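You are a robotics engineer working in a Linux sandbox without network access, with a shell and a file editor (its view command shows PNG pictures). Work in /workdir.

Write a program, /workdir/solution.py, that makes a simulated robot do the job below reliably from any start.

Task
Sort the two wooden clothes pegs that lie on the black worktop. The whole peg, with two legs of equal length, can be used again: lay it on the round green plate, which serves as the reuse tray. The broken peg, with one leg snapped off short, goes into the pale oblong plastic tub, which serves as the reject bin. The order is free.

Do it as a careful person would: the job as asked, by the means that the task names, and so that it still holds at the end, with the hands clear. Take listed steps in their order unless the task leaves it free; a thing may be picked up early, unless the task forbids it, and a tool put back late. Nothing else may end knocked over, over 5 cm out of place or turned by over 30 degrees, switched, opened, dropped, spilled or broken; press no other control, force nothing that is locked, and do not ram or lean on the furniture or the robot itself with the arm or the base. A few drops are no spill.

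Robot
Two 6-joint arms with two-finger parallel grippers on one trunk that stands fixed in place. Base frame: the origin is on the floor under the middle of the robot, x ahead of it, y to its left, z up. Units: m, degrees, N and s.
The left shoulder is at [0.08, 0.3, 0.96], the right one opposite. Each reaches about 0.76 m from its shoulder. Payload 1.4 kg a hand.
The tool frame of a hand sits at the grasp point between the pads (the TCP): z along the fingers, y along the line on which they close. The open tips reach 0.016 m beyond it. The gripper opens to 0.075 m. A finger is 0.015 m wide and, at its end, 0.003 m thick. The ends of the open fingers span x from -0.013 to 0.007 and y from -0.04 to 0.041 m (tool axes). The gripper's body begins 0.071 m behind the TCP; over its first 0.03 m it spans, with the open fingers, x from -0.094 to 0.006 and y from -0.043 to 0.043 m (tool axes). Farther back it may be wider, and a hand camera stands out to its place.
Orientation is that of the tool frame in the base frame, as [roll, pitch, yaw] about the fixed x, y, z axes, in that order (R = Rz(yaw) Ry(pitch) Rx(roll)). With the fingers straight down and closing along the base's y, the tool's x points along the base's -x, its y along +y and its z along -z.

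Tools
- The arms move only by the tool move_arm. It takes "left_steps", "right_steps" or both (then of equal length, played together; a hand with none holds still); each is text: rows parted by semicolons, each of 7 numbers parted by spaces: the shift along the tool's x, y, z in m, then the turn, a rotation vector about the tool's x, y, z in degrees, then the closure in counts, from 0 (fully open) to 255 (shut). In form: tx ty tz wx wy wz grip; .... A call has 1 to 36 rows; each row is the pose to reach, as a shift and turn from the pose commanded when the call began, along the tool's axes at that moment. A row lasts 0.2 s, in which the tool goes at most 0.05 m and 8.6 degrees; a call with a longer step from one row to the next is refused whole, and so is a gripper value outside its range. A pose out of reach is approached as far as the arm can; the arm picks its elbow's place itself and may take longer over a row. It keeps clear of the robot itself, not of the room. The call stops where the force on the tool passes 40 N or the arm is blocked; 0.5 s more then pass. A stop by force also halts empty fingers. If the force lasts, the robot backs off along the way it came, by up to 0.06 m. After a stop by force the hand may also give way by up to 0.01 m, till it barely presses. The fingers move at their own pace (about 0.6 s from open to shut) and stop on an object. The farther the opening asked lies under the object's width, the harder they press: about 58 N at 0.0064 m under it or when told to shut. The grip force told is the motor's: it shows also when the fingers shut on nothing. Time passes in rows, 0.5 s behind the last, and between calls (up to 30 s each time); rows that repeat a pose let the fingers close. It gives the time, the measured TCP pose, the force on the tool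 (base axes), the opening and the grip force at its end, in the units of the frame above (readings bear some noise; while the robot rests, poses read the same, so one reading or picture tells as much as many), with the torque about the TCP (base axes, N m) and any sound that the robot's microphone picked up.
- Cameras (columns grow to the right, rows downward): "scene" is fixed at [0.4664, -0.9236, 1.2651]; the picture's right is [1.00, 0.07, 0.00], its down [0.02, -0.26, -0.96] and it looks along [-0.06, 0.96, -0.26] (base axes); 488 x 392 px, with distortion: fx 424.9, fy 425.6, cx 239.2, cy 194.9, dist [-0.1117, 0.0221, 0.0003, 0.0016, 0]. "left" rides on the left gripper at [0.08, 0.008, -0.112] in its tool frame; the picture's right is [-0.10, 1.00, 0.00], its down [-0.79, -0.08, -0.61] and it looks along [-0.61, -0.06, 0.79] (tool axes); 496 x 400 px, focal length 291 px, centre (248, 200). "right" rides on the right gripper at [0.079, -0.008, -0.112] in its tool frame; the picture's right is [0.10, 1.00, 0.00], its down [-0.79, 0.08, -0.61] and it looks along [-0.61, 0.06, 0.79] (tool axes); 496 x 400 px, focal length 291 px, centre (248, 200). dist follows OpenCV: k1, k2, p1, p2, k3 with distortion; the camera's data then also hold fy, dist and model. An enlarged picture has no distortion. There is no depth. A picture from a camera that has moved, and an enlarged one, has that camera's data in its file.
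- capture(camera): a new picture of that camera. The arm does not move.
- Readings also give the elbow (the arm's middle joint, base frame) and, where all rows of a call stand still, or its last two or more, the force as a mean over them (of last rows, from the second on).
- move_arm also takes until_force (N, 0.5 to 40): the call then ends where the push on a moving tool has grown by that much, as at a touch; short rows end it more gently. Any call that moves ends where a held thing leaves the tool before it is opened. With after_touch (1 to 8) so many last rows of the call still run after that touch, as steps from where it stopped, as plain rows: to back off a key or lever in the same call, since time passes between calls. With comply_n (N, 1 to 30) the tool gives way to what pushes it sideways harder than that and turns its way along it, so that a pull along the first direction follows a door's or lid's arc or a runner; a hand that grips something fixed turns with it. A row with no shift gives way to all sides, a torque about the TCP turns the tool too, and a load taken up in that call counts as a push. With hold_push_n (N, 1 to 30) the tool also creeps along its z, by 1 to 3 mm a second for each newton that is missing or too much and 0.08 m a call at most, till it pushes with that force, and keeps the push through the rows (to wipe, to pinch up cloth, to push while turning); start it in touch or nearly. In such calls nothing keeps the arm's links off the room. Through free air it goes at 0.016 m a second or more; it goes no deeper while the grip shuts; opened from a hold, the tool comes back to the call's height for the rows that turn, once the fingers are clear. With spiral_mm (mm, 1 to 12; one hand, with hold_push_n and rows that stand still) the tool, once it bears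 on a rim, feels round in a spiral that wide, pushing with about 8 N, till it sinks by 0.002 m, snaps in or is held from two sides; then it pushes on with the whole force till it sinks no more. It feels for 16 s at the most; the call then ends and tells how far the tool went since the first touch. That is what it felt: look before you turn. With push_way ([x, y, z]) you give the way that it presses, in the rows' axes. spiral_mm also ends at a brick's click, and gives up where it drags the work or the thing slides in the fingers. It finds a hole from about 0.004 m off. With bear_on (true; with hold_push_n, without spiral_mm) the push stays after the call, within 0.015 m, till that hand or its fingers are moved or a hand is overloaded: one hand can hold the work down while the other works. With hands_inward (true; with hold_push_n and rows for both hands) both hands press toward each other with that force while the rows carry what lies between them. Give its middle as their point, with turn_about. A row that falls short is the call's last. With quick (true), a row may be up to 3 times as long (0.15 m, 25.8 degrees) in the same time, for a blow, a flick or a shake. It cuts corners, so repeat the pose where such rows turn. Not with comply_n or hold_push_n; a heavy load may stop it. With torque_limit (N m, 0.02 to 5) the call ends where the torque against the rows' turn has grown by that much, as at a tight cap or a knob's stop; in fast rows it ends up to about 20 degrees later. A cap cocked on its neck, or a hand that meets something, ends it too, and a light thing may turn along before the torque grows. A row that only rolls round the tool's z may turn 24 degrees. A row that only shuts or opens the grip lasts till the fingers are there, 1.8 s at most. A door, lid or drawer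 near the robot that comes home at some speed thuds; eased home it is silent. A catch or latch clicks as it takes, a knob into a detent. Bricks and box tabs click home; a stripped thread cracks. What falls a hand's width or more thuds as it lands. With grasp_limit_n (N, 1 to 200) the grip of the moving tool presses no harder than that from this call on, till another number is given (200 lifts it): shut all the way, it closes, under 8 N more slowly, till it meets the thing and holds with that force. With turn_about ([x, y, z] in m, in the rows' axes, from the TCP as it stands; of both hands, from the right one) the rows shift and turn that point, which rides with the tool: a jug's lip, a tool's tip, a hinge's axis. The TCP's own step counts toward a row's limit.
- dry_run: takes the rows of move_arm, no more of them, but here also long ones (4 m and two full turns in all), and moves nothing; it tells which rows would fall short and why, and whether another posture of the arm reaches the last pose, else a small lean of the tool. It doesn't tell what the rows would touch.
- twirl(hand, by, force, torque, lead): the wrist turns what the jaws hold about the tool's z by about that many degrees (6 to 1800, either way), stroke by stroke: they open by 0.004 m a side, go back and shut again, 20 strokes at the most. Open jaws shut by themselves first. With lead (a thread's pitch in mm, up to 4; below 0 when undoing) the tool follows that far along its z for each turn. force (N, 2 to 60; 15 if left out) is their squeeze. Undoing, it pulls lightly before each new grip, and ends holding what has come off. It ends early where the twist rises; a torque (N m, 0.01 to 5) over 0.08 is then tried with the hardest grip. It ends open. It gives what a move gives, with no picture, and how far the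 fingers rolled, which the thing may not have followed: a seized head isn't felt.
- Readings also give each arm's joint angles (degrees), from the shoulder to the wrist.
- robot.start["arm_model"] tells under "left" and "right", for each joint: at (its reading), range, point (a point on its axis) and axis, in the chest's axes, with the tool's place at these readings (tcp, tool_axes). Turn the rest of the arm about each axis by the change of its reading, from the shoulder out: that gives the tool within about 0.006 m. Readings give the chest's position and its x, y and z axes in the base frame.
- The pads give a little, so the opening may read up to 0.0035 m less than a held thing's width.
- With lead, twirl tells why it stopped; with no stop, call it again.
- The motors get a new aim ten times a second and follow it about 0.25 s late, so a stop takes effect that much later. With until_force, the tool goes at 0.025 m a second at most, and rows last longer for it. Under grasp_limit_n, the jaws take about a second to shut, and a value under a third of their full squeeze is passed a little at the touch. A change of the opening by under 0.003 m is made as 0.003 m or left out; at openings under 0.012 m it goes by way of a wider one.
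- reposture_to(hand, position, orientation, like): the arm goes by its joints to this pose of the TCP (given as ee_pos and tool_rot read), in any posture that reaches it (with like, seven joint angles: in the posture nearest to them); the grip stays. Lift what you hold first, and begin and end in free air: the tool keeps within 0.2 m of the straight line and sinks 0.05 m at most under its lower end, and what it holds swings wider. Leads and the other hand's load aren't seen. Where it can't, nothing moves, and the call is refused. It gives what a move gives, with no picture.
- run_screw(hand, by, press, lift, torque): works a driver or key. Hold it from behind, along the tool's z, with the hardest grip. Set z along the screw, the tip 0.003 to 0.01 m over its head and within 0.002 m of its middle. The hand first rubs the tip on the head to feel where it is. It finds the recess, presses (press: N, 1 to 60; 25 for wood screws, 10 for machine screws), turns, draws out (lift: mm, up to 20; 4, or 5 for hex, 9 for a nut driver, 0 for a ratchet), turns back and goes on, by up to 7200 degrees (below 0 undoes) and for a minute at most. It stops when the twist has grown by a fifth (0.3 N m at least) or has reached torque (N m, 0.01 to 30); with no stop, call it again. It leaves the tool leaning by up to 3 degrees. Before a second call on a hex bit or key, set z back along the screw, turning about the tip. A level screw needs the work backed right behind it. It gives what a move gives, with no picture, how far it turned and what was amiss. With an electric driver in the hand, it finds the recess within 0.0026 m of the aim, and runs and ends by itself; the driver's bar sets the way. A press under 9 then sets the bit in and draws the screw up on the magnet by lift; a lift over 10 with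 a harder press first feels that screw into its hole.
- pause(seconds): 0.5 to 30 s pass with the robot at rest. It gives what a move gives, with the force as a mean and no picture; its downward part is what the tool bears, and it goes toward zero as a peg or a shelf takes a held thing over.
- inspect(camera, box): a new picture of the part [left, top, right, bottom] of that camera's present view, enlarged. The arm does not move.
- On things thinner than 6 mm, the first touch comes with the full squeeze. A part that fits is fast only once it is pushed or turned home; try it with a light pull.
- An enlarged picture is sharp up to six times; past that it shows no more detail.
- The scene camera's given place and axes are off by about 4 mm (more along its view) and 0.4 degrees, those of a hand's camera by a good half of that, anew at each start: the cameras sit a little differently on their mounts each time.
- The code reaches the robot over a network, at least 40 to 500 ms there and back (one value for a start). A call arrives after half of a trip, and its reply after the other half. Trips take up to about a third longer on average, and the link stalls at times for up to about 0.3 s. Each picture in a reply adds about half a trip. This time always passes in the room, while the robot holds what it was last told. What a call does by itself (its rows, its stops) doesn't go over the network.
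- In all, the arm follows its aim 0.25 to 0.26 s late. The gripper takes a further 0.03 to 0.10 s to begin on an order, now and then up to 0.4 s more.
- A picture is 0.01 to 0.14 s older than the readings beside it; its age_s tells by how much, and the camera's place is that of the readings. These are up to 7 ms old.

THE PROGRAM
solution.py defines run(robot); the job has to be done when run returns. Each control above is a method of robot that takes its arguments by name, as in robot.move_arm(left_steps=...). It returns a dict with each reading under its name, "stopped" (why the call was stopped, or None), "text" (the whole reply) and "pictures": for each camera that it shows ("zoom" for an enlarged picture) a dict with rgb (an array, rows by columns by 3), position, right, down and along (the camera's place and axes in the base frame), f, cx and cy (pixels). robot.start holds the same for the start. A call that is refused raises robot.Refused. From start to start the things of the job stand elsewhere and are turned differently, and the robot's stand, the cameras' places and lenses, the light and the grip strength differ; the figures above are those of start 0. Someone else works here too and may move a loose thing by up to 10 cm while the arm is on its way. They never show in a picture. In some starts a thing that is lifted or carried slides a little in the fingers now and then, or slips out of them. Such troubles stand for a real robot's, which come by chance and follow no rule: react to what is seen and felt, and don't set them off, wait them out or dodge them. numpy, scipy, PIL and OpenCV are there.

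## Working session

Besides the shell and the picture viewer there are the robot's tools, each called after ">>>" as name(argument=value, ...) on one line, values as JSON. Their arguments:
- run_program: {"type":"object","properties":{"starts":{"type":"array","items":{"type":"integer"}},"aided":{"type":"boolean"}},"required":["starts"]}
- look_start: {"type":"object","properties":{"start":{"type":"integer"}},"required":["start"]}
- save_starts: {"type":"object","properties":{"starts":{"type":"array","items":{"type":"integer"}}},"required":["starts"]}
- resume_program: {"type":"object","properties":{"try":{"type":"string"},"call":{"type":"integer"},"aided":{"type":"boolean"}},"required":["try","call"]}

Start 0 reads:
time: 0.0
left_ee_pos: [0.3059, 0.299, 1.033]
left_tool_rot: [-179.7, 0.1, 179.8]
left_ft_force: [-0.5, 0.3, -0.3]
left_wrist_torque: [-0.01, 0.0, 0.0]
left_opening: 0.075
left_gripper_force: 0.0
left_joint angles: [0.0, 4.9, 0.0, 87.4, 87.6, 89.7, -0.2]
left_elbow: [0.1019, 0.2999, 1.2229]
right_ee_pos: [0.2368, -0.4628, 1.0342]
right_tool_rot: [-179.6, 0.0, 179.8]
right_ft_force: [-0.5, 0.3, 0.3]
right_wrist_torque: [-0.01, 0.01, -0.02]
right_opening: 0.075
right_gripper_force: 0.0
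right_joint angles: [-36.2, 1.4, 0.0, 90.8, 87.6, 90.3, -36.0]
right_elbow: [0.0811, -0.3161, 1.224]
chest position: [0.0, -0.0001, 0.96]
chest axes: [[1.0, 0.0, 0.0], [0.0, 1.0, 0.0], [0.0, 0.0, 1.0]]
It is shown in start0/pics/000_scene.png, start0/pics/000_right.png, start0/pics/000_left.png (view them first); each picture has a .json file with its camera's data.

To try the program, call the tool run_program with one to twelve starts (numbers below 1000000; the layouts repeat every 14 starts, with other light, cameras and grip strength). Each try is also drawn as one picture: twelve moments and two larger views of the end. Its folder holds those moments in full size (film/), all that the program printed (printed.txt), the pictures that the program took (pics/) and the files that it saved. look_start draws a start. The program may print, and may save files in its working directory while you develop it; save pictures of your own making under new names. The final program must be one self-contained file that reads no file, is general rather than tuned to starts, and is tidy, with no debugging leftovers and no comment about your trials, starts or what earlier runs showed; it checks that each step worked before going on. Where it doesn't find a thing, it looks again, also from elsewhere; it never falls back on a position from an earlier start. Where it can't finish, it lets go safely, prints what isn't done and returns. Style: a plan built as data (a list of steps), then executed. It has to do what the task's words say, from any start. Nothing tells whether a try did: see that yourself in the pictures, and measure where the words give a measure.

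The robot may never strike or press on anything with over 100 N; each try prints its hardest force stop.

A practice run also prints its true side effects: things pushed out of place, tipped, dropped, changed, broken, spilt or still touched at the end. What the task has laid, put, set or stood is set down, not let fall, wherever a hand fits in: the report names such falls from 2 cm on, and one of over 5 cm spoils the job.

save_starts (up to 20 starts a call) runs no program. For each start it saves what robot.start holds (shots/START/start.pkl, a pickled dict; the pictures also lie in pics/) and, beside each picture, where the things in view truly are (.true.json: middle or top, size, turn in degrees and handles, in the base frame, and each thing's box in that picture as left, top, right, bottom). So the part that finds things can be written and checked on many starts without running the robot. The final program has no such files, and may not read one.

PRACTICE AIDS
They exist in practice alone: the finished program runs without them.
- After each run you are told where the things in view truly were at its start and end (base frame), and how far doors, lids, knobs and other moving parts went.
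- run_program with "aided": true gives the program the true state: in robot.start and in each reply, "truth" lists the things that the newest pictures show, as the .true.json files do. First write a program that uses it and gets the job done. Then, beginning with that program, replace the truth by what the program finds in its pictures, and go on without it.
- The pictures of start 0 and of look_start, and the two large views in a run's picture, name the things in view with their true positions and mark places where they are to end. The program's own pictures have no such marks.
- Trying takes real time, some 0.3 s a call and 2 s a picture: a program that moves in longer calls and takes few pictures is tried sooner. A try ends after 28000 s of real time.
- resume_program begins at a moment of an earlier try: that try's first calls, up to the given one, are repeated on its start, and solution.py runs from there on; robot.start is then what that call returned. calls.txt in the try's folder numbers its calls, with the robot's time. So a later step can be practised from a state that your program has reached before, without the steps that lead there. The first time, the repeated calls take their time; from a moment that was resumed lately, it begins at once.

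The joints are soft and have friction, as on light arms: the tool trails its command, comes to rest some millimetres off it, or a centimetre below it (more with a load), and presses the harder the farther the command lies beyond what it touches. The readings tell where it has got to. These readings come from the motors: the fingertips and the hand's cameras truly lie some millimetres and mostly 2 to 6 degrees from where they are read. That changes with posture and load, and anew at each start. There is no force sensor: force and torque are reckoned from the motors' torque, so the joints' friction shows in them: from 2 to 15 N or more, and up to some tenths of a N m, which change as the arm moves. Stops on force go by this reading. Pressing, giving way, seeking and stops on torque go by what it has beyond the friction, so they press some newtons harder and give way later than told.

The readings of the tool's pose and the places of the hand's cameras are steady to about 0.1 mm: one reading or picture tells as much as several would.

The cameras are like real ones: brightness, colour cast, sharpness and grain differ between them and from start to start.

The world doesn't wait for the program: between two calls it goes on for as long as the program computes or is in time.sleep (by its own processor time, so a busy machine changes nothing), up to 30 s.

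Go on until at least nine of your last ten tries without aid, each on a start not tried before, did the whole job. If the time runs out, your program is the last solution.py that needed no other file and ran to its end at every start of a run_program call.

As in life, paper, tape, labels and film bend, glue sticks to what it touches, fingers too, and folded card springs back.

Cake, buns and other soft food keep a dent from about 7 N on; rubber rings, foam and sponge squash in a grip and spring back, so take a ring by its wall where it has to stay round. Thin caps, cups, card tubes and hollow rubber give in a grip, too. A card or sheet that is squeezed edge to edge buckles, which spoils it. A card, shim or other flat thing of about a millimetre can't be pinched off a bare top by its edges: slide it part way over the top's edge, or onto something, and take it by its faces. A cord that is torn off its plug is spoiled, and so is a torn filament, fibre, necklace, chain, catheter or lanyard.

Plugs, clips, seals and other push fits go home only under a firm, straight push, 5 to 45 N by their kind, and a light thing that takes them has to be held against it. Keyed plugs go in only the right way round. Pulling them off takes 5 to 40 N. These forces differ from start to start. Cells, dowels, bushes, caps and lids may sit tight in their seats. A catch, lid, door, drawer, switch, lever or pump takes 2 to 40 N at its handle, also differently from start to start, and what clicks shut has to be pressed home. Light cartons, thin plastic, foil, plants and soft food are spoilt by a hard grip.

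```bash
cd /workdir; ls -laR . | head -50; cat start0/pics/*.json; nproc; python3 -c "import cv2,numpy,scipy;print(cv2.__version__,numpy.__version__,scipy.__version__)"
```

```text
.:
total 16
drwxr-xr-x  4 agent agent 4096 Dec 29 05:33 .
drwxr-xr-x 22 root  root  4096 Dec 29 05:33 ..
drwxr-xr-x  2 agent agent 4096 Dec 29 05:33 pics
drwxr-xr-x  3 agent agent 4096 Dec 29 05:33 start0

./pics:
total 8
drwxr-xr-x 2 agent agent 4096 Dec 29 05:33 .
drwxr-xr-x 4 agent agent 4096 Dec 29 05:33 ..

./start0:
total 12
drwxr-xr-x 3 agent agent 4096 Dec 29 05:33 .
drwxr-xr-x 4 agent agent 4096 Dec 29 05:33 ..
drwxr-xr-x 2 agent agent 4096 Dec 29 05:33 pics

./start0/pics:
total 864
drwxr-xr-x 2 agent agent   4096 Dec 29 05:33 .
drwxr-xr-x 3 agent agent   4096 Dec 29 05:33 ..
-rw-r--r-- 1 agent agent    197 Jan  1  1970 000_left.json
-rw-r--r-- 1 agent agent 265547 Jan  1  1970 000_left.png
-rw-r--r-- 1 agent agent    200 Jan  1  1970 000_right.json
-rw-r--r-- 1 agent agent 272112 Jan  1  1970 000_right.png
-rw-r--r-- 1 agent agent    274 Jan  1  1970 000_scene.json
-rw-r--r-- 1 agent agent 322322 Jan  1  1970 000_scene.png
{"position": [0.2266, 0.3079, 1.1454], "right": [0.0999, 0.995, -0.006], "down": [0.7858, -0.0751, 0.614], "along": [0.6104, -0.0661, -0.7893], "f": 291.1, "cx": 248.0, "cy": 200.0, "age_s": 0.034}{"position": [0.1577, -0.4697, 1.1467], "right": [-0.0945, 0.9955, -0.0067], "down": [0.7873, 0.0789, 0.6115], "along": [0.6093, 0.0525, -0.7912], "f": 291.1, "cx": 248.0, "cy": 200.0, "age_s": 0.026}{"position": [0.4664, -0.9236, 1.2651], "right": [0.9978, 0.0663, 0.0], "down": [0.0176, -0.264, -0.9644], "along": [-0.064, 0.9622, -0.2646], "f": 424.9, "cx": 239.2, "cy": 194.9, "fy": 425.6, "dist": [-0.1117, 0.0221, 0.0003, 0.0016, 0], "model": "radial", "age_s": 0.042}2
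4.12.0 2.3.5 1.16.1
```

View /workdir/start0/pics/000_scene.png

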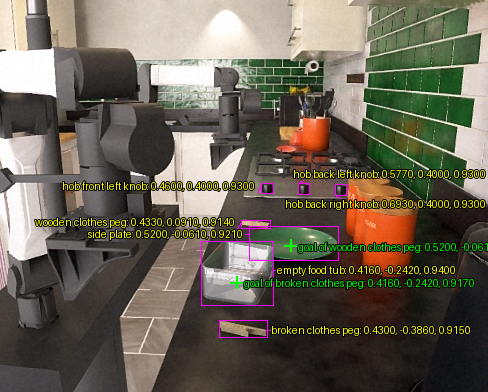

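View /workdir/start0/pics/000_right.png

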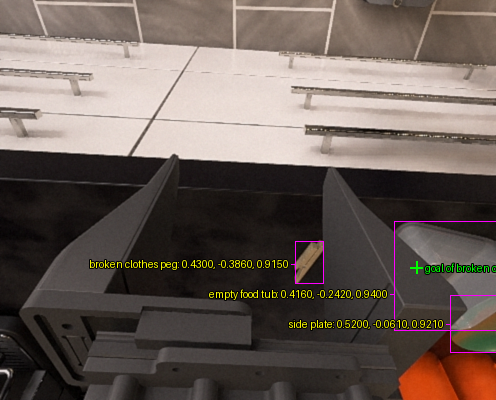

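View /workdir/start0/pics/000_left.png

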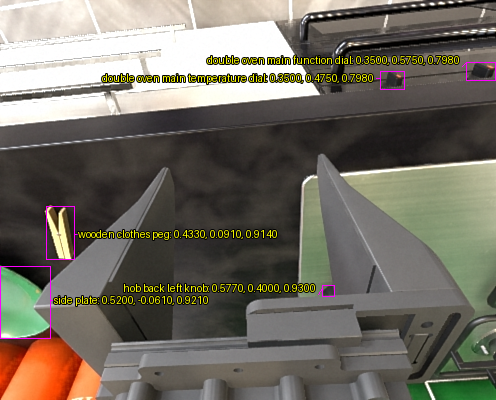

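>>> save_starts(starts=[0,1,2,3,4,5,6,7,8,9,10,11,12,13,14,15,16,17,18,19])

```text
shots/0: start.pkl, pics/000_scene.true.json, pics/000_right.true.json, pics/000_left.true.json
shots/1: start.pkl, pics/000_scene.true.json, pics/000_right.true.json, pics/000_left.true.json
shots/2: start.pkl, pics/000_scene.true.json, pics/000_right.true.json, pics/000_left.true.json
shots/3: start.pkl, pics/000_scene.true.json, pics/000_right.true.json, pics/000_left.true.json
shots/4: start.pkl, pics/000_scene.true.json, pics/000_right.true.json, pics/000_left.true.json
shots/5: start.pkl, pics/000_scene.true.json, pics/000_right.true.json, pics/000_left.true.json
shots/6: start.pkl, pics/000_scene.true.json, pics/000_right.true.json, pics/000_left.true.json
shots/7: start.pkl, pics/000_scene.true.json, pics/000_right.true.json, pics/000_left.true.json
shots/8: start.pkl, pics/000_scene.true.json, pics/000_right.true.json, pics/000_left.true.json
shots/9: start.pkl, pics/000_scene.true.json, pics/000_right.true.json, pics/000_left.true.json
shots/10: start.pkl, pics/000_scene.true.json, pics/000_right.true.json, pics/000_left.true.json
shots/11: start.pkl, pics/000_scene.true.json, pics/000_right.true.json, pics/000_left.true.json
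shots/12: start.pkl, pics/000_scene.true.json, pics/000_right.true.json, pics/000_left.true.json
shots/13: start.pkl, pics/000_scene.true.json, pics/000_right.true.json, pics/000_left.true.json
shots/14: start.pkl, pics/000_scene.true.json, pics/000_right.true.json, pics/000_left.true.json
shots/15: start.pkl, pics/000_scene.true.json, pics/000_right.true.json, pics/000_left.true.json
shots/16: start.pkl, pics/000_scene.true.json, pics/000_right.true.json, pics/000_left.true.json
shots/17: start.pkl, pics/000_scene.true.json, pics/000_right.true.json, pics/000_left.true.json
shots/18: start.pkl, pics/000_scene.true.json, pics/000_right.true.json, pics/000_left.true.json
shots/19: start.pkl, pics/000_scene.true.json, pics/000_right.true.json, pics/000_left.true.json
```

```bash
cd /workdir; ls shots/0 shots/0/pics; cat shots/0/pics/000_scene.true.json; echo; python3 -c "
import pickle,pprint
d=pickle.load(open('shots/0/start.pkl','rb'))
for k,v in d.items():
    if k=='pictures':
        for c,p in v.items(): print(c,{a:(b.shape if hasattr(b,'shape') and a=='rgb' else b) for a,b in p.items()})
    else: print(k,repr(v))
"
```

```text
shots/0:
pics
start.pkl

shots/0/pics:
000_left.json
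000_left.png
000_left.true.json
000_right.json
000_right.png
000_right.true.json
000_scene.json
000_scene.png
000_scene.true.json
{"time_s": 0.0, "things": [{"name": "wooden clothes peg", "centre": [0.433, 0.091, 0.914], "size": [0.072, 0.013, 0.009], "yaw": 162.0, "tilt": 0, "foot_top_z": [0.91, 0.919], "box": [241, 220, 270, 228]}, {"name": "side plate", "top": [0.52, -0.061, 0.915], "size": [0.098, 0.098], "yaw": -90.0}, {"name": "broken clothes peg", "centre": [0.43, -0.386, 0.915], "size": [0.072, 0.014, 0.009], "yaw": -17.0, "tilt": 0, "foot_top_z": [0.91, 0.919], "box": [219, 320, 267, 337]}, {"name": "empty food tub", "centre": [0.416, -0.242, 0.94], "size": [0.125, 0.1, 0.06], "yaw": -102.0, "tilt": 0, "foot_top_z": [0.91, 0.97], "box": [201, 241, 273, 305]}, {"name": "hob front left knob", "centre": [0.46, 0.4, 0.93], "handles": [[0.46, 0.4, 0.933]], "moves": "turns", "axis": [0.0, 0.0, -1.0], "pivot": [0.46, 0.4, 0.916], "now": 0.0, "shut_open": [0.0, 160.0], "box": [261, 183, 273, 193]}, {"name": "double oven main temperature dial", "centre": [0.35, 0.475, 0.798], "handles": [[0.344, 0.475, 0.798]], "moves": "turns", "axis": [1.0, 0.0, 0.0], "pivot": [0.36, 0.475, 0.798], "now": 0.0, "shut_open": [0.0, 260.0]}, {"name": "hob back left knob", "centre": [0.577, 0.4, 0.93], "handles": [[0.577, 0.4, 0.933]], "moves": "turns", "axis": [0.0, 0.0, -1.0], "pivot": [0.577, 0.4, 0.916], "now": 0.0, "shut_open": [0.0, 160.0], "box": [298, 183, 309, 194]}, {"name": "double oven main function dial", "centre": [0.35, 0.575, 0.798], "handles": [[0.344, 0.575, 0.798]], "moves": "turns", "axis": [1.0, 0.0, 0.0], "pivot": [0.36, 0.575, 0.798], "now": 0.0, "shut_open": [0.0, 180.0]}, {"name": "hob back right knob", "centre": [0.693, 0.4, 0.93], "handles": [[0.693, 0.4, 0.933]],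 "moves": "turns", "axis": [0.0, 0.0, -1.0], "pivot": [0.693, 0.4, 0.916], "now": 0.0, "shut_open": [0.0, 160.0], "box": [335, 184, 346, 195]}, {"name": "side plate", "centre": [0.52, -0.061, 0.921], "size": [0.19, 0.19, 0.022], "yaw": -90.0, "tilt": 0, "foot_top_z": [0.91, 0.932], "box": [249, 226, 338, 260]}]}
stopped None
text 'time: 0.0\nleft_ee_pos: [0.3059, 0.299, 1.033]\nleft_tool_rot: [-179.7, 0.1, 179.8]\nleft_ft_force: [-0.5, 0.3, -0.3]\nleft_wrist_torque: [-0.01, 0.0, 0.0]\nleft_opening: 0.075\nleft_gripper_force: 0.0\nleft_joint angles: [0.0, 4.9, 0.0, 87.4, 87.6, 89.7, -0.2]\nleft_elbow: [0.1019, 0.2999, 1.2229]\nright_ee_pos: [0.2368, -0.4628, 1.0342]\nright_tool_rot: [-179.6, 0.0, 179.8]\nright_ft_force: [-0.5, 0.3, 0.3]\nright_wrist_torque: [-0.01, 0.01, -0.02]\nright_opening: 0.075\nright_gripper_force: 0.0\nright_joint angles: [-36.2, 1.4, 0.0, 90.8, 87.6, 90.3, -36.0]\nright_elbow: [0.0811, -0.3161, 1.224]\nchest position: [0.0, -0.0001, 0.96]\nchest axes: [[1.0, 0.0, 0.0], [0.0, 1.0, 0.0], [0.0, 0.0, 1.0]]'
time 0.0
left_ee_pos [0.3059, 0.299, 1.033]
left_tool_rot [-179.7, 0.1, 179.8]
left_ft_force [-0.5, 0.3, -0.3]
left_wrist_torque [-0.01, 0.0, 0.0]
left_opening 0.075
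left_gripper_force 0.0
left_joint angles [0.0, 4.9, 0.0, 87.4, 87.6, 89.7, -0.2]
left_elbow [0.1019, 0.2999, 1.2229]
right_ee_pos [0.2368, -0.4628, 1.0342]
right_tool_rot [-179.6, 0.0, 179.8]
right_ft_force [-0.5, 0.3, 0.3]
right_wrist_torque [-0.01, 0.01, -0.02]
right_opening 0.075
right_gripper_force 0.0
right_joint angles [-36.2, 1.4, 0.0, 90.8, 87.6, 90.3, -36.0]
right_elbow [0.0811, -0.3161, 1.224]
chest position [0.0, -0.0001, 0.96]
chest axes [[1.0, 0.0, 0.0], [0.0, 1.0, 0.0], [0.0, 0.0, 1.0]]
scene {'position': array([ 0.4664, -0.9236,  1.2651]), 'right': array([0.9978, 0.0663, 0.    ]), 'down': array([ 0.0176, -0.264 , -0.9644]), 'along': array([-0.064 ,  0.9622, -0.2646]), 'f': 424.9, 'cx': 239.2, 'cy': 194.9, 'fy': 425.6, 'dist': array([-0.1117,  0.0221,  0.0003,  0.0016,  0.    ]), 'model': 'radial', 'age_s': 0.042, 'rgb': (392, 488, 3)}
right {'position': array([ 0.1577, -0.4697,  1.1467]), 'right': array([-0.0945,  0.9955, -0.0067]), 'down': array([0.7873, 0.0789, 0.6115]), 'along': array([ 0.6093,  0.0525, -0.7912]), 'f': 291.1, 'cx': 248.0, 'cy': 200.0, 'age_s': 0.026, 'rgb': (400, 496, 3)}
left {'position': array([0.2266, 0.3079, 1.1454]), 'right': array([ 0.0999,  0.995 , -0.006 ]), 'down': array([ 0.7858, -0.0751,  0.614 ]), 'along': array([ 0.6104, -0.0661, -0.7893]), 'f': 291.1, 'cx': 248.0, 'cy': 200.0, 'age_s': 0.034, 'rgb': (400, 496, 3)}
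arm_model {'left': {'at': [0.03, 4.87, 0.0, 87.4, 87.63, 89.68, -0.17], 'range': [[-148.0, 173.0], [-88.0, 118.0], [0.0, 0.0], [2.0, 175.0], [-88.0, 88.0], [2.0, 178.0], [-118.0, 118.0]], 'point': [[0.06, 0.3, -0.0409], [0.08, 0.3, 0.0], [0.08, 0.3, 0.0], [0.1024, 0.3, 0.263], [0.3496, 0.2998, 0.3133], [0.3892, 0.2998, 0.2394], [0.3498, 0.2997, 0.204]], 'axis': [[0.0, 0.0, -1.0], [0.0005, 1.0, 0.0], [0.0, 0.0, 0.0], [0.0005, 1.0, 0.0], [0.0005, 1.0, 0.0], [1.0, -0.0005, 0.0018], [-0.0018, 0.0056, 1.0]], 'slides': [False, False, False, False, False, False, False], 'tcp': [0.306, 0.2991, 0.0729], 'tool_axes': [[-1.0, 0.0035, -0.0019], [0.0035, 1.0, -0.0055], [0.0018, -0.0056, -1.0]]}, 'right': {'at': [-36.21, 1.41, 0.0, 90.77, 87.61, 90.29, -35.98], 'range': [[-148.0, 173.0], [-88.0, 118.0], [0.0, 0.0], [2.0, 175.0], [-88.0, 88.0], [2.0, 178.0], [-118.0, 118.0]], 'point': [[0.06, -0.3, -0.0409], [0.0762, -0.3118, 0.0], [0.0762, -0.3118, 0.0], [0.0814, -0.3156, 0.2639], [0.2808, -0.4616, 0.3146], [0.3128, -0.4851, 0.2407], [0.281, -0.462, 0.2053]], 'axis': [[0.0, 0.0, 1.0], [0.5908, 0.8068, 0.0], [0.0, 0.0, 0.0], [0.5908, 0.8068, 0.0], [0.5908, 0.8068, 0.0], [-0.8068, 0.5908, -0.0036], [-0.0001, -0.0063, -1.0]], 'slides': [False, False, False, False, False, False, False], 'tcp': [0.2369, -0.4627, 0.0743], 'tool_axes': [[-1.0, 0.0041, 0.0001], [0.0041, 1.0, -0.0063], [-0.0001, -0.0063, -1.0]]}}
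```

```bash
cd /workdir; mkdir -p dev; python3 -c "
import cv2,numpy as np
ims=[cv2.imread(f'shots/{i}/pics/000_scene.png') for i in range(16)]
for i,im in enumerate(ims): cv2.putText(im,str(i),(5,25),0,0.9,(0,255,255),2)
for k in range(2):
  s=ims[k*8:k*8+8]
  cv2.imwrite(f'dev/scenes{k}.png',np.vstack([np.hstack(s[:4]),np.hstack(s[4:])]))
"
```

```text
(no output)
```

View /workdir/dev/scenes0.png

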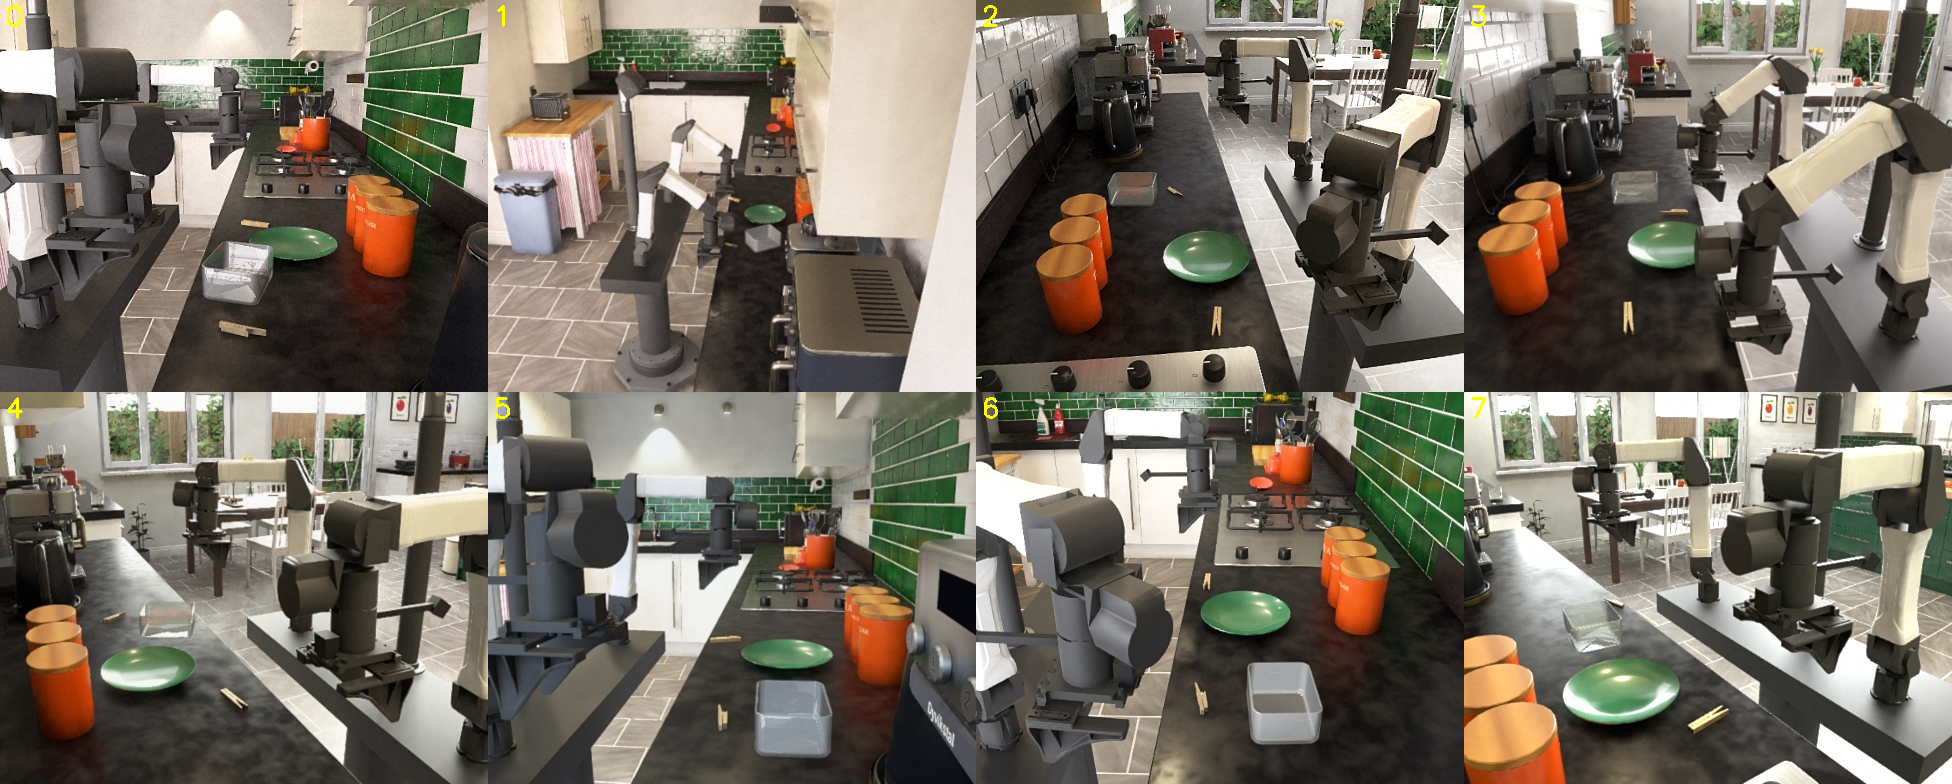

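View /workdir/dev/scenes1.png

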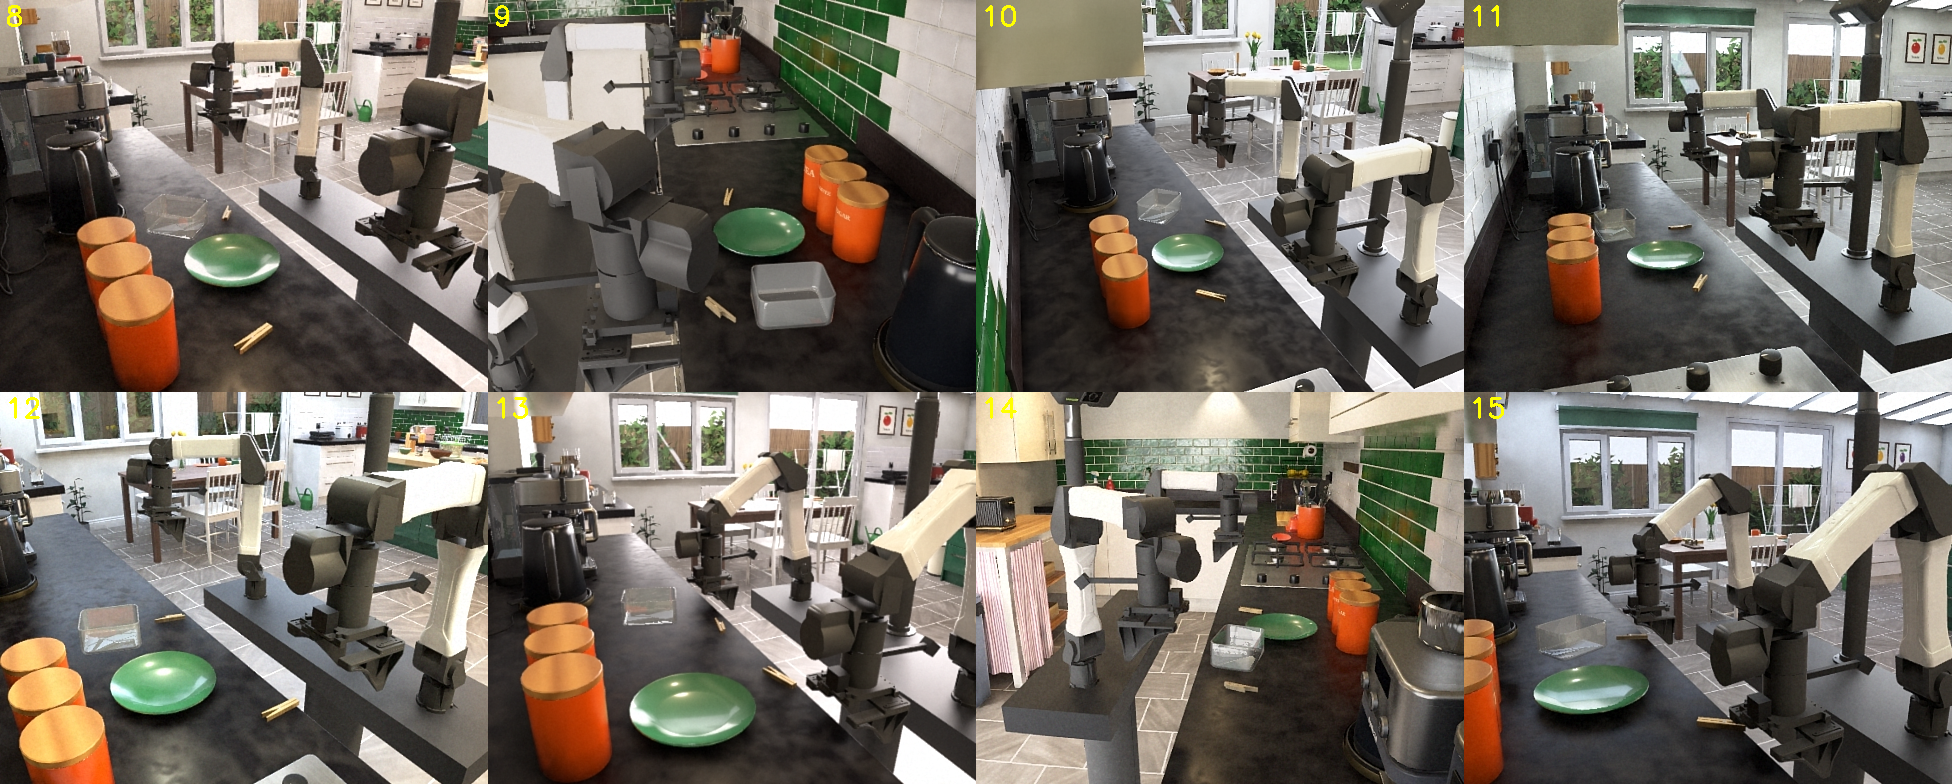

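```bash
cd /workdir; python3 -c "
import json,pickle,numpy as np
for i in range(20):
    d=pickle.load(open(f'shots/{i}/start.pkl','rb'))
    t=json.load(open(f'shots/{i}/pics/000_scene.true.json'))['things']
    print(i,'L',d['left_ee_pos'],'R',d['right_ee_pos'],'cam',d['pictures']['scene']['position'],d['chest position'],round(d['pictures']['scene']['f']))
    for x in t:
        if 'centre' in x and 'size' in x: print('    ',x['name'][:14],x['centre'],x['size'],x['yaw'],x.get('foot_top_z'),x.get('box'))
        elif 'front left' in x['name']: print('    knob',x['centre'])
"
```

```text
0 L [0.3059, 0.299, 1.033] R [0.2368, -0.4628, 1.0342] cam [ 0.4664 -0.9236  1.2651] [0.0, -0.0001, 0.96] 425
     wooden clothes [0.433, 0.091, 0.914] [0.072, 0.013, 0.009] 162.0 [0.91, 0.919] [241, 220, 270, 228]
     broken clothes [0.43, -0.386, 0.915] [0.072, 0.014, 0.009] -17.0 [0.91, 0.919] [219, 320, 267, 337]
     empty food tub [0.416, -0.242, 0.94] [0.125, 0.1, 0.06] -102.0 [0.91, 0.97] [201, 241, 273, 305]
    knob [0.46, 0.4, 0.93]
     side plate [0.52, -0.061, 0.921] [0.19, 0.19, 0.022] -90.0 [0.91, 0.932] [249, 226, 338, 260]
1 L [0.3065, 0.302, 0.8847] R [0.3069, -0.3004, 0.8844] cam [ 0.5596 -1.9062  1.9214] [-0.0, -0.0002, 0.96] 474
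     wooden clothes [0.404, 0.22, 0.914] [0.072, 0.013, 0.009] 144.0 [0.91, 0.919] [240, 196, 253, 203]
     broken clothes [0.413, -0.227, 0.915] [0.072, 0.014, 0.009] -20.0 [0.91, 0.919] [237, 242, 250, 247]
     empty food tub [0.553, -0.203, 0.94] [0.125, 0.1, 0.06] -149.0 [0.91, 0.97] [257, 224, 293, 253]
     side plate [0.558, 0.044, 0.921] [0.19, 0.19, 0.022] 99.0 [0.91, 0.932] [256, 204, 298, 223]
    knob [0.51, 0.6, 0.93]
2 L [0.2321, 0.4993, 1.0322] R [0.2382, -0.4614, 1.0347] cam [0.5059 0.9277 1.4603] [0.0, 0.0, 0.9602] 409
     wooden clothes [0.442, 0.388, 0.914] [0.072, 0.013, 0.009] 80.0 [0.91, 0.919] [236, 307, 245, 339]
     broken clothes [0.503, -0.131, 0.915] [0.072, 0.014, 0.009] 121.0 [0.91, 0.919] [191, 186, 208, 198]
     empty food tub [0.618, -0.119, 0.94] [0.125, 0.1, 0.06] 173.0 [0.91, 0.97] [131, 172, 181, 206]
    knob [0.46, 0.5, 0.93]
     side plate [0.442, 0.198, 0.921] [0.19, 0.19, 0.022] -168.0 [0.91, 0.932] [187, 231, 273, 282]
3 L [0.3063, 0.2978, 0.8844] R [0.3035, -0.3002, 0.8842] cam [0.4915 0.78   1.3721] [0.0001, 0.0, 0.96] 389
     wooden clothes [0.552, 0.269, 0.914] [0.072, 0.013, 0.009] 94.0 [0.91, 0.919] [160, 302, 170, 335]
     broken clothes [0.451, -0.118, 0.915] [0.072, 0.014, 0.009] -7.0 [0.91, 0.919] [197, 209, 224, 214]
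     empty food tub [0.554, -0.231, 0.94] [0.125, 0.1, 0.06] 0.0 [0.91, 0.97] [147, 171, 194, 205]
     side plate [0.467, 0.055, 0.921] [0.19, 0.19, 0.022] -79.0 [0.91, 0.932] [163, 221, 236, 268]
4 L [0.3058, 0.2999, 1.033] R [0.2353, -0.4607, 1.0343] cam [0.7016 0.7323 1.38  ] [-0.0, 0.0001, 0.96] 474
     wooden clothes [0.411, 0.047, 0.914] [0.072, 0.013, 0.009] 100.0 [0.91, 0.919] [220, 296, 248, 320]
     broken clothes [0.538, -0.446, 0.915] [0.072, 0.014, 0.009] -154.0 [0.91, 0.919] [103, 219, 126, 231]
     empty food tub [0.432, -0.311, 0.94] [0.125, 0.1, 0.06] -25.0 [0.91, 0.97] [138, 209, 195, 247]
5 L [0.3064, 0.2982, 1.0335] R [0.2365, -0.462, 1.0339] cam [ 0.5031 -0.9206  1.2298] [0.0001, -0.0001, 0.9598] 474
     wooden clothes [0.377, 0.17, 0.914] [0.072, 0.013, 0.009] 19.0 [0.91, 0.919] [222, 244, 253, 251]
     broken clothes [0.42, -0.249, 0.915] [0.072, 0.014, 0.009] 96.0 [0.91, 0.919] [231, 312, 239, 338]
     empty food tub [0.522, -0.292, 0.94] [0.125, 0.1, 0.06] 91.0 [0.91, 0.97] [266, 287, 344, 366]
    knob [0.46, 0.55, 0.93]
     side plate [0.52, 0.038, 0.921] [0.19, 0.19, 0.022] -90.0 [0.91, 0.932] [253, 247, 345, 278]
     wooden caniste [0.7, 0.154, 1.034] [0.096, 0.096, 0.017] -90.0 [1.026, 1.043] [357, 194, 401, 205]
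     orange caniste [0.7, 0.154, 0.971] [0.094, 0.094, 0.122] -76.0 [0.91, 1.032] [356, 203, 364, 257]
6 L [0.3058, 0.2997, 1.0321] R [0.239, -0.4654, 1.0348] cam [ 0.4406 -0.8627  1.4183] [0.0001, -0.0, 0.9601] 474
     wooden clothes [0.374, 0.197, 0.914] [0.072, 0.013, 0.009] -90.0 [0.91, 0.919] [227, 181, 235, 197]
     broken clothes [0.391, -0.249, 0.915] [0.072, 0.014, 0.009] 101.0 [0.91, 0.919] [219, 290, 232, 323]
     empty food tub [0.516, -0.285, 0.94] [0.125, 0.1, 0.06] 93.0 [0.91, 0.97] [270, 270, 347, 353]
    knob [0.46, 0.35, 0.93]
     side plate [0.465, 0.022, 0.921] [0.19, 0.19, 0.022] 80.0 [0.91, 0.932] [225, 199, 315, 243]
     wooden caniste [0.7, 0.206, 1.034] [0.096, 0.096, 0.017] -90.0 [1.026, 1.043] [348, 134, 390, 151]
     orange caniste [0.7, 0.206, 0.971] [0.094, 0.094, 0.122] -76.0 [0.91, 1.032] [344, 145, 389, 197]
     wooden caniste [0.7, 0.107, 1.034] [0.096, 0.096, 0.017] -90.0 [1.026, 1.043] [356, 149, 401, 168]
     orange caniste [0.7, 0.107, 0.971] [0.094, 0.094, 0.122] -76.0 [0.91, 1.032] [351, 160, 399, 216]
7 L [0.3062, 0.3033, 1.0321] R [0.2378, -0.462, 1.0345] cam [0.7262 0.6429 1.3209] [-0.0001, 0.0, 0.9601] 422
     wooden clothes [0.424, 0.221, 0.914] [0.072, 0.013, 0.009] -171.0 [0.91, 0.919] [224, 314, 265, 342]
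     broken clothes [0.355, -0.293, 0.915] [0.072, 0.014, 0.009] -76.0 [0.91, 0.919] [140, 206, 160, 217]
     empty food tub [0.47, -0.139, 0.94] [0.125, 0.1, 0.06] 84.0 [0.91, 0.97] [98, 208, 160, 263]
    knob [0.46, 0.4, 0.93]
     side plate [0.505, 0.088, 0.921] [0.19, 0.19, 0.022] 173.0 [0.91, 0.932] [98, 265, 216, 332]
     wooden caniste [0.7, 0.262, 1.034] [0.096, 0.096, 0.017] -90.0 [1.026, 1.043] [-8, 308, 94, 382]
     orange caniste [0.7, 0.262, 0.971] [0.094, 0.094, 0.122] -76.0 [0.91, 1.032] [-2, 337, 104, 401]
     wooden caniste [0.7, 0.163, 1.034] [0.096, 0.096, 0.017] -90.0 [1.026, 1.043] [-15, 271, 70, 325]
     orange caniste [0.7, 0.163, 0.971] [0.094, 0.094, 0.122] -76.0 [0.91, 1.032] [-12, 292, 73, 344]
8 L [0.3049, 0.2979, 1.0325] R [0.2358, -0.4595, 1.0341] cam [0.7794 0.6218 1.3761] [-0.0, 0.0001, 0.96] 409
     wooden clothes [0.535, 0.195, 0.914] [0.072, 0.013, 0.009] 17.0 [0.91, 0.919] [234, 323, 272, 354]
     broken clothes [0.383, -0.21, 0.915] [0.072, 0.014, 0.009] -128.0 [0.91, 0.919] [222, 205, 231, 221]
     empty food tub [0.517, -0.205, 0.94] [0.125, 0.1, 0.06] 134.0 [0.91, 0.97] [143, 194, 208, 241]
     side plate [0.472, -0.006, 0.921] [0.19, 0.19, 0.022] -97.0 [0.91, 0.932] [184, 234, 280, 287]
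     wooden caniste [0.7, 0.176, 1.034] [0.096, 0.096, 0.017] -90.0 [1.026, 1.043] [98, 274, 174, 328]
     orange caniste [0.7, 0.176, 0.971] [0.094, 0.094, 0.122] -76.0 [0.91, 1.032] [101, 302, 180, 395]
     steel frothing [0.636, -0.583, 0.993] [0.12, 0.08, 0.098] -90.0 [0.944, 1.042] [101, 137, 109, 165]
9 L [0.3058, 0.3003, 1.0332] R [0.2379, -0.4612, 1.0339] cam [ 0.3115 -0.8678  1.4545] [0.0002, -0.0, 0.9598] 474
     wooden clothes [0.487, 0.142, 0.914] [0.072, 0.013, 0.009] 72.0 [0.91, 0.919] [236, 188, 245, 205]
     broken clothes [0.401, -0.26, 0.915] [0.072, 0.014, 0.009] -61.0 [0.91, 0.919] [217, 296, 248, 323]
     empty food tub [0.521, -0.272, 0.94] [0.125, 0.1, 0.06] 175.0 [0.91, 0.97] [262, 261, 348, 330]
    knob [0.46, 0.55, 0.93]
     side plate [0.52, -0.044, 0.921] [0.19, 0.19, 0.022] -90.0 [0.91, 0.932] [225, 208, 317, 256]
10 L [0.3112, 0.3019, 1.0331] R [0.2367, -0.4619, 1.0337] cam [0.8207 0.955  1.5842] [0.0002, -0.0, 0.96] 474
     wooden clothes [0.508, 0.109, 0.914] [0.072, 0.013, 0.009] 137.0 [0.91, 0.919] [220, 289, 250, 302]
     broken clothes [0.367, -0.223, 0.915] [0.072, 0.014, 0.009] -53.0 [0.91, 0.919] [229, 220, 250, 229]
     empty food tub [0.509, -0.343, 0.94] [0.125, 0.1, 0.06] -133.0 [0.91, 0.97] [160, 189, 206, 225]
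    knob [0.46, 0.45, 0.93]
     wooden caniste [0.7, 0.109, 1.035] [0.096, 0.096, 0.017] -90.0 [1.026, 1.043] [126, 253, 172, 282]
     side plate [0.504, -0.077, 0.921] [0.19, 0.19, 0.022] -176.0 [0.91, 0.932] [176, 234, 247, 272]
     orange caniste [0.7, 0.109, 0.971] [0.094, 0.094, 0.122] -76.0 [0.91, 1.032] [127, 270, 175, 329]
11 L [0.3033, 0.2998, 1.0325] R [0.2428, -0.4675, 1.0346] cam [0.7442 1.0724 1.363 ] [0.0, 0.0001, 0.96] 474
     wooden clothes [0.472, 0.159, 0.914] [0.072, 0.013, 0.009] -122.0 [0.91, 0.919] [229, 274, 244, 292]
     broken clothes [0.418, -0.225, 0.915] [0.072, 0.014, 0.009] 175.0 [0.91, 0.919] [204, 224, 228, 230]
     empty food tub [0.611, -0.226, 0.94] [0.125, 0.1, 0.06] -84.0 [0.91, 0.97] [130, 208, 173, 243]
    knob [0.46, 0.5, 0.93]
     side plate [0.514, 0.003, 0.921] [0.19, 0.19, 0.022] -92.0 [0.91, 0.932] [163, 240, 240, 270]
     wooden caniste [0.738, 0.216, 1.034] [0.096, 0.096, 0.017] -90.0 [1.026, 1.043] [82, 241, 134, 265]
     orange caniste [0.738, 0.216, 0.971] [0.094, 0.094, 0.122] -76.0 [0.91, 1.032] [83, 254, 138, 325]
12 L [0.3033, 0.2999, 1.0326] R [0.2347, -0.4602, 1.0339] cam [0.736  0.6366 1.3891] [0.0001, 0.0001, 0.96] 426
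     wooden clothes [0.362, 0.198, 0.914] [0.072, 0.013, 0.009] 2.0 [0.91, 0.919] [262, 306, 300, 329]
     broken clothes [0.378, -0.205, 0.915] [0.072, 0.014, 0.009] -16.0 [0.91, 0.919] [154, 222, 185, 231]
     empty food tub [0.526, -0.184, 0.94] [0.125, 0.1, 0.06] -18.0 [0.91, 0.97] [78, 212, 142, 263]
    knob [0.46, 0.35, 0.93]
     side plate [0.499, 0.031, 0.921] [0.19, 0.19, 0.022] 177.0 [0.91, 0.932] [110, 259, 216, 323]
     wooden caniste [0.7, 0.213, 1.034] [0.096, 0.096, 0.017] -90.0 [1.026, 1.043] [17, 311, 106, 379]
     orange caniste [0.7, 0.213, 0.971] [0.094, 0.094, 0.122] -76.0 [0.91, 1.032] [23, 338, 117, 400]
     wooden caniste [0.7, 0.114, 1.034] [0.096, 0.096, 0.017] -90.0 [1.026, 1.043] [7, 274, 83, 326]
     orange caniste [0.7, 0.114, 0.971] [0.094, 0.094, 0.122] -76.0 [0.91, 1.032] [11, 295, 87, 346]
13 L [0.3057, 0.3, 0.8851] R [0.3072, -0.3026, 0.8845] cam [0.7371 0.7169 1.2984] [-0.0001, -0.0002, 0.9599] 418
     wooden clothes [0.401, 0.164, 0.914] [0.072, 0.013, 0.009] -75.0 [0.91, 0.919] [274, 274, 309, 297]
     broken clothes [0.413, -0.082, 0.915] [0.072, 0.014, 0.009] -103.0 [0.91, 0.919] [227, 226, 237, 242]
     empty food tub [0.547, -0.194, 0.94] [0.125, 0.1, 0.06] 165.0 [0.91, 0.97] [133, 195, 189, 234]
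     side plate [0.574, 0.204, 0.921] [0.19, 0.19, 0.022] -84.0 [0.91, 0.932] [141, 280, 268, 355]
14 L [0.306, 0.3018, 1.0332] R [0.2371, -0.4627, 1.0347] cam [ 0.4746 -1.2564  1.3861] [0.0001, 0.0001, 0.9601] 474
     wooden clothes [0.433, 0.091, 0.914] [0.072, 0.013, 0.009] 162.0 [0.91, 0.919] [262, 215, 287, 222]
     broken clothes [0.43, -0.386, 0.915] [0.072, 0.014, 0.009] -17.0 [0.91, 0.919] [248, 289, 282, 301]
     empty food tub [0.416, -0.242, 0.94] [0.125, 0.1, 0.06] -102.0 [0.91, 0.97] [235, 232, 288, 280]
    knob [0.46, 0.4, 0.93]
     side plate [0.52, -0.061, 0.921] [0.19, 0.19, 0.022] -90.0 [0.91, 0.932] [270, 221, 341, 248]
15 L [0.3064, 0.3006, 0.8846] R [0.3065, -0.3023, 0.8844] cam [0.6791 0.7661 1.2501] [0.0, 0.0002, 0.9599] 457
     wooden clothes [0.404, 0.22, 0.914] [0.072, 0.013, 0.009] 144.0 [0.91, 0.919] [232, 325, 282, 340]
     broken clothes [0.413, -0.227, 0.915] [0.072, 0.014, 0.009] -20.0 [0.91, 0.919] [152, 242, 184, 248]
     empty food tub [0.553, -0.203, 0.94] [0.125, 0.1, 0.06] -149.0 [0.91, 0.97] [71, 222, 143, 270]
     side plate [0.558, 0.044, 0.921] [0.19, 0.19, 0.022] 99.0 [0.91, 0.932] [69, 272, 185, 323]
16 L [0.2336, 0.4976, 1.0318] R [0.2383, -0.4616, 1.0346] cam [0.7058 1.2834 1.401 ] [0.0, 0.0002, 0.9599] 474
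     wooden clothes [0.442, 0.388, 0.914] [0.072, 0.013, 0.009] 80.0 [0.91, 0.919] [261, 282, 270, 301]
     broken clothes [0.503, -0.131, 0.915] [0.072, 0.014, 0.009] 121.0 [0.91, 0.919] [194, 214, 211, 222]
     empty food tub [0.618, -0.119, 0.94] [0.125, 0.1, 0.06] 173.0 [0.91, 0.97] [145, 200, 186, 228]
    knob [0.46, 0.5, 0.93]
     side plate [0.442, 0.198, 0.921] [0.19, 0.19, 0.022] -168.0 [0.91, 0.932] [207, 238, 282, 268]
17 L [0.3062, 0.2976, 0.8845] R [0.3035, -0.3021, 0.8846] cam [ 0.5222 -0.7941  1.3106] [0.0001, 0.0002, 0.96] 461
     wooden clothes [0.552, 0.269, 0.914] [0.072, 0.013, 0.009] 94.0 [0.91, 0.919] [298, 213, 305, 228]
     broken clothes [0.451, -0.118, 0.915] [0.072, 0.014, 0.009] -7.0 [0.91, 0.919] [224, 293, 266, 305]
     empty food tub [0.554, -0.231, 0.94] [0.125, 0.1, 0.06] 0.0 [0.91, 0.97] [263, 290, 360, 370]
     side plate [0.467, 0.055, 0.921] [0.19, 0.19, 0.022] -79.0 [0.91, 0.932] [213, 231, 309, 271]
    knob [0.51, 0.6, 0.93]
18 L [0.3057, 0.3026, 1.033] R [0.2362, -0.4598, 1.0338] cam [-0.9826 -0.991   1.4288] [0.0, 0.0, 0.96] 474
     wooden clothes [0.411, 0.047, 0.914] [0.072, 0.013, 0.009] 100.0 [0.91, 0.919] [194, 232, 212, 237]
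     broken clothes [0.538, -0.446, 0.915] [0.072, 0.014, 0.009] -154.0 [0.91, 0.919] [335, 244, 341, 252]
     empty food tub [0.432, -0.311, 0.94] [0.125, 0.1, 0.06] -25.0 [0.91, 0.97] [268, 228, 312, 257]
    knob [0.46, 0.4, 0.93]
19 L [0.3064, 0.3016, 1.0336] R [0.2367, -0.4589, 1.0333] cam [0.6452 0.6947 1.3254] [-0.0, 0.0, 0.9599] 460
     wooden clothes [0.377, 0.17, 0.914] [0.072, 0.013, 0.009] 19.0 [0.91, 0.919] [227, 321, 267, 349]
     broken clothes [0.42, -0.249, 0.915] [0.072, 0.014, 0.009] 96.0 [0.91, 0.919] [138, 231, 155, 245]
     empty food tub [0.522, -0.292, 0.94] [0.125, 0.1, 0.06] 91.0 [0.91, 0.97] [68, 205, 124, 254]
    knob [0.46, 0.55, 0.93]
     side plate [0.52, 0.038, 0.921] [0.19, 0.19, 0.022] -90.0 [0.91, 0.932] [70, 276, 190, 342]
     wooden caniste [0.7, 0.154, 1.034] [0.096, 0.096, 0.017] -90.0 [1.026, 1.043] [-15, 280, 41, 333]
     orange caniste [0.7, 0.154, 0.971] [0.094, 0.094, 0.122] -76.0 [0.91, 1.032] [-14, 303, 55, 399]
```

```bash
cd /workdir; cat > dev/kin.py <<'EOF'
import numpy as np
from scipy.spatial.transform import Rotation as Rot
def rotv(v): return Rot.from_rotvec(v).as_matrix()
def axis_turn(a,t):
    K=np.array([[0,-a[2],a[1]],[a[2],0,-a[0]],[-a[1],a[0],0]])
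    return np.eye(3)+np.sin(t)*K+(1-np.cos(t))*K@K
class Chain:
    def __init__(s,start,side):
        m=start['arm_model'][side]
        o=np.array(start['chest position']);C=np.array(start['chest axes']).T
        s.use=[i for i,a in enumerate(m['axis']) if np.linalg.norm(a)>.5]
        s.at=np.radians(m['at'])[s.use]; s.rng=np.radians(m['range'])[s.use]
        s.pt=np.array(m['point'])[s.use]@C.T+o
        ax=np.array(m['axis'])[s.use]@C.T; s.ax=ax/np.linalg.norm(ax,axis=1)[:,None]
        s.tcp=C@np.array(m['tcp'])+o
        s.R=Rot.from_matrix(C@np.array(m['tool_axes']).T).as_matrix()
    def fk(s,q):
        R=np.eye(3);t=np.zeros(3);A=[];P=[]
        for a,p,d in zip(s.ax,s.pt,q-s.at):
            A.append(R@a);P.append(R@p+t)
            Q=axis_turn(a,d); t=t+R@(p-Q@p); R=R@Q
        p=R@s.tcp+t;A=np.array(A)
        return p,R@s.R,np.vstack([np.cross(A,p-np.array(P)).T,A.T])
    def ik(s,p,R,q0,margin=2):
        q=q0.copy();lo=s.rng[:,0]+np.radians(margin);hi=s.rng[:,1]-np.radians(margin)
        W=np.array([1,1,1,.2,.2,.2])
        for i in range(60):
            p1,R1,J=s.fk(q)
            e=np.r_[p-p1,Rot.from_matrix(R@R1.T).as_rotvec()]*W
            if np.linalg.norm(e)<2e-4: return q,True
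            J=J*W[:,None]
            d=np.linalg.solve(J.T@J+1e-4*np.eye(6),J.T@e)
            q=np.clip(q+d*min(1,.4/np.abs(d).max()),lo,hi)
        return q,False
DOWN=np.diag([-1.,1,-1])
def tool(yaw,pitch):
    return rotv([0,0,np.radians(yaw)])@rotv([0,-np.radians(pitch),0])@DOWN
EOF
python3 -c "
import sys;sys.path.insert(0,'dev')
from kin import *
import pickle
d=pickle.load(open('shots/0/start.pkl','rb'))
c=Chain(d,'left')
for yaw in (0,45,90):
  print('yaw',yaw,'rows z, cols x; min pitch')
  print('     ',*['%5.2f'%x for x in np.arange(.2,.72,.04)])
  for z in (1.3,1.25,1.2,1.15,1.1,1.05,1.0,.96,.925):
    row=[]
    for x in np.arange(.2,.72,.04):
        r='    -'
        for p in range(-20,70,5):
            q,ok=c.ik(np.array([x,.3,z]),tool(yaw,p),c.at)
            if ok: r='%5d'%p;break
        row.append(r)
    print('%5.3f'%z,*row)
"
python3 -c "
import cv2,numpy as np
ims=[cv2.imread(f'/workdir/shots/{i}/pics/000_{c}.png') for i,c in [(1,'left'),(1,'right'),(18,'scene'),(13,'left'),(5,'right'),(7,'left')]]
ims=[cv2.resize(i,(496,400)) for i in ims]
cv2.imwrite('/workdir/dev/v.png',np.vstack([np.hstack(ims[:3]),np.hstack(ims[3:])]))
"
```

```text
yaw 0 rows z, cols x; min pitch
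       0.20  0.24  0.28  0.32  0.36  0.40  0.44  0.48  0.52  0.56  0.60  0.64  0.68
1.300     -    65    65    60    60    65    65     -     -     -     -     -     -
1.250    60    55    55    50    50    50    55    60    60    65     -     -     -
1.200    55    50    45    40    40    40    45    45    50    55    65     -     -
1.150    45    35    35    30    30    30    35    35    40    50    55    60     -
1.100    30    25    20    20    20    20    25    30    35    40    45    55    60
1.050    15    10    10    10    10    10    15    20    25    30    40    45    55
1.000    -5    -5    -5    -5     0     0     5    10    15    25    30    40    50
0.960   -20   -20   -15   -15   -10    -5     0     5    10    20    25    35    45
0.925   -20   -20   -20   -20   -15   -10    -5     0     5    15    25    30    40
yaw 45 rows z, cols x; min pitch
       0.20  0.24  0.28  0.32  0.36  0.40  0.44  0.48  0.52  0.56  0.60  0.64  0.68
1.300     -     -     -     -     -     -     -     -     -     -     -     -     -
1.250     -     -     -     -     -    65    65     -     -     -     -     -     -
1.200     -     -     -    65    60    55    55    60    65     -     -     -     -
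1.150     -     -     -    50    45    45    45    50    55    60    65     -     -
1.100     -     -    35    30    30    30    30    35    40    50    60    65     -
1.050     -    15    10    10    10    15    20    25    30    40    50    60     -
1.000    -5    -5   -10    -5    -5     0     5    15    20    30    40    50    60
0.960   -20   -20   -20   -20   -15   -10    -5     5    10    20    35    45    55
0.925   -20   -20   -20   -20   -20   -15   -10    -5     5    15    30    40    55
yaw 90 rows z, cols x; min pitch
       0.20  0.24  0.28  0.32  0.36  0.40  0.44  0.48  0.52  0.56  0.60  0.64  0.68
1.300     -     -     -     -     -     -     -     -     -     -     -     -     -
1.250     -     -     -     -     -     -     -     -     -     -     -     -     -
1.200     -     -     -     -     -     -     -     -     -     -     -     -     -
1.150     -     -     -     -     -     -     -     -     -     -     -     -     -
1.100     -     -     -     -     -     -     -     -     -     -     -     -     -
1.050     -     -     -     -     -     -     -     -     -     -     -     -     -
1.000     -   -20   -20   -20   -20   -20   -10     -     -     -     -     -     -
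0.960   -20   -20   -20   -20   -20   -20   -20   -20     -     -     -     -     -
0.925   -20   -20   -20   -20   -20   -20   -20   -20   -20     -     -     -     -
```

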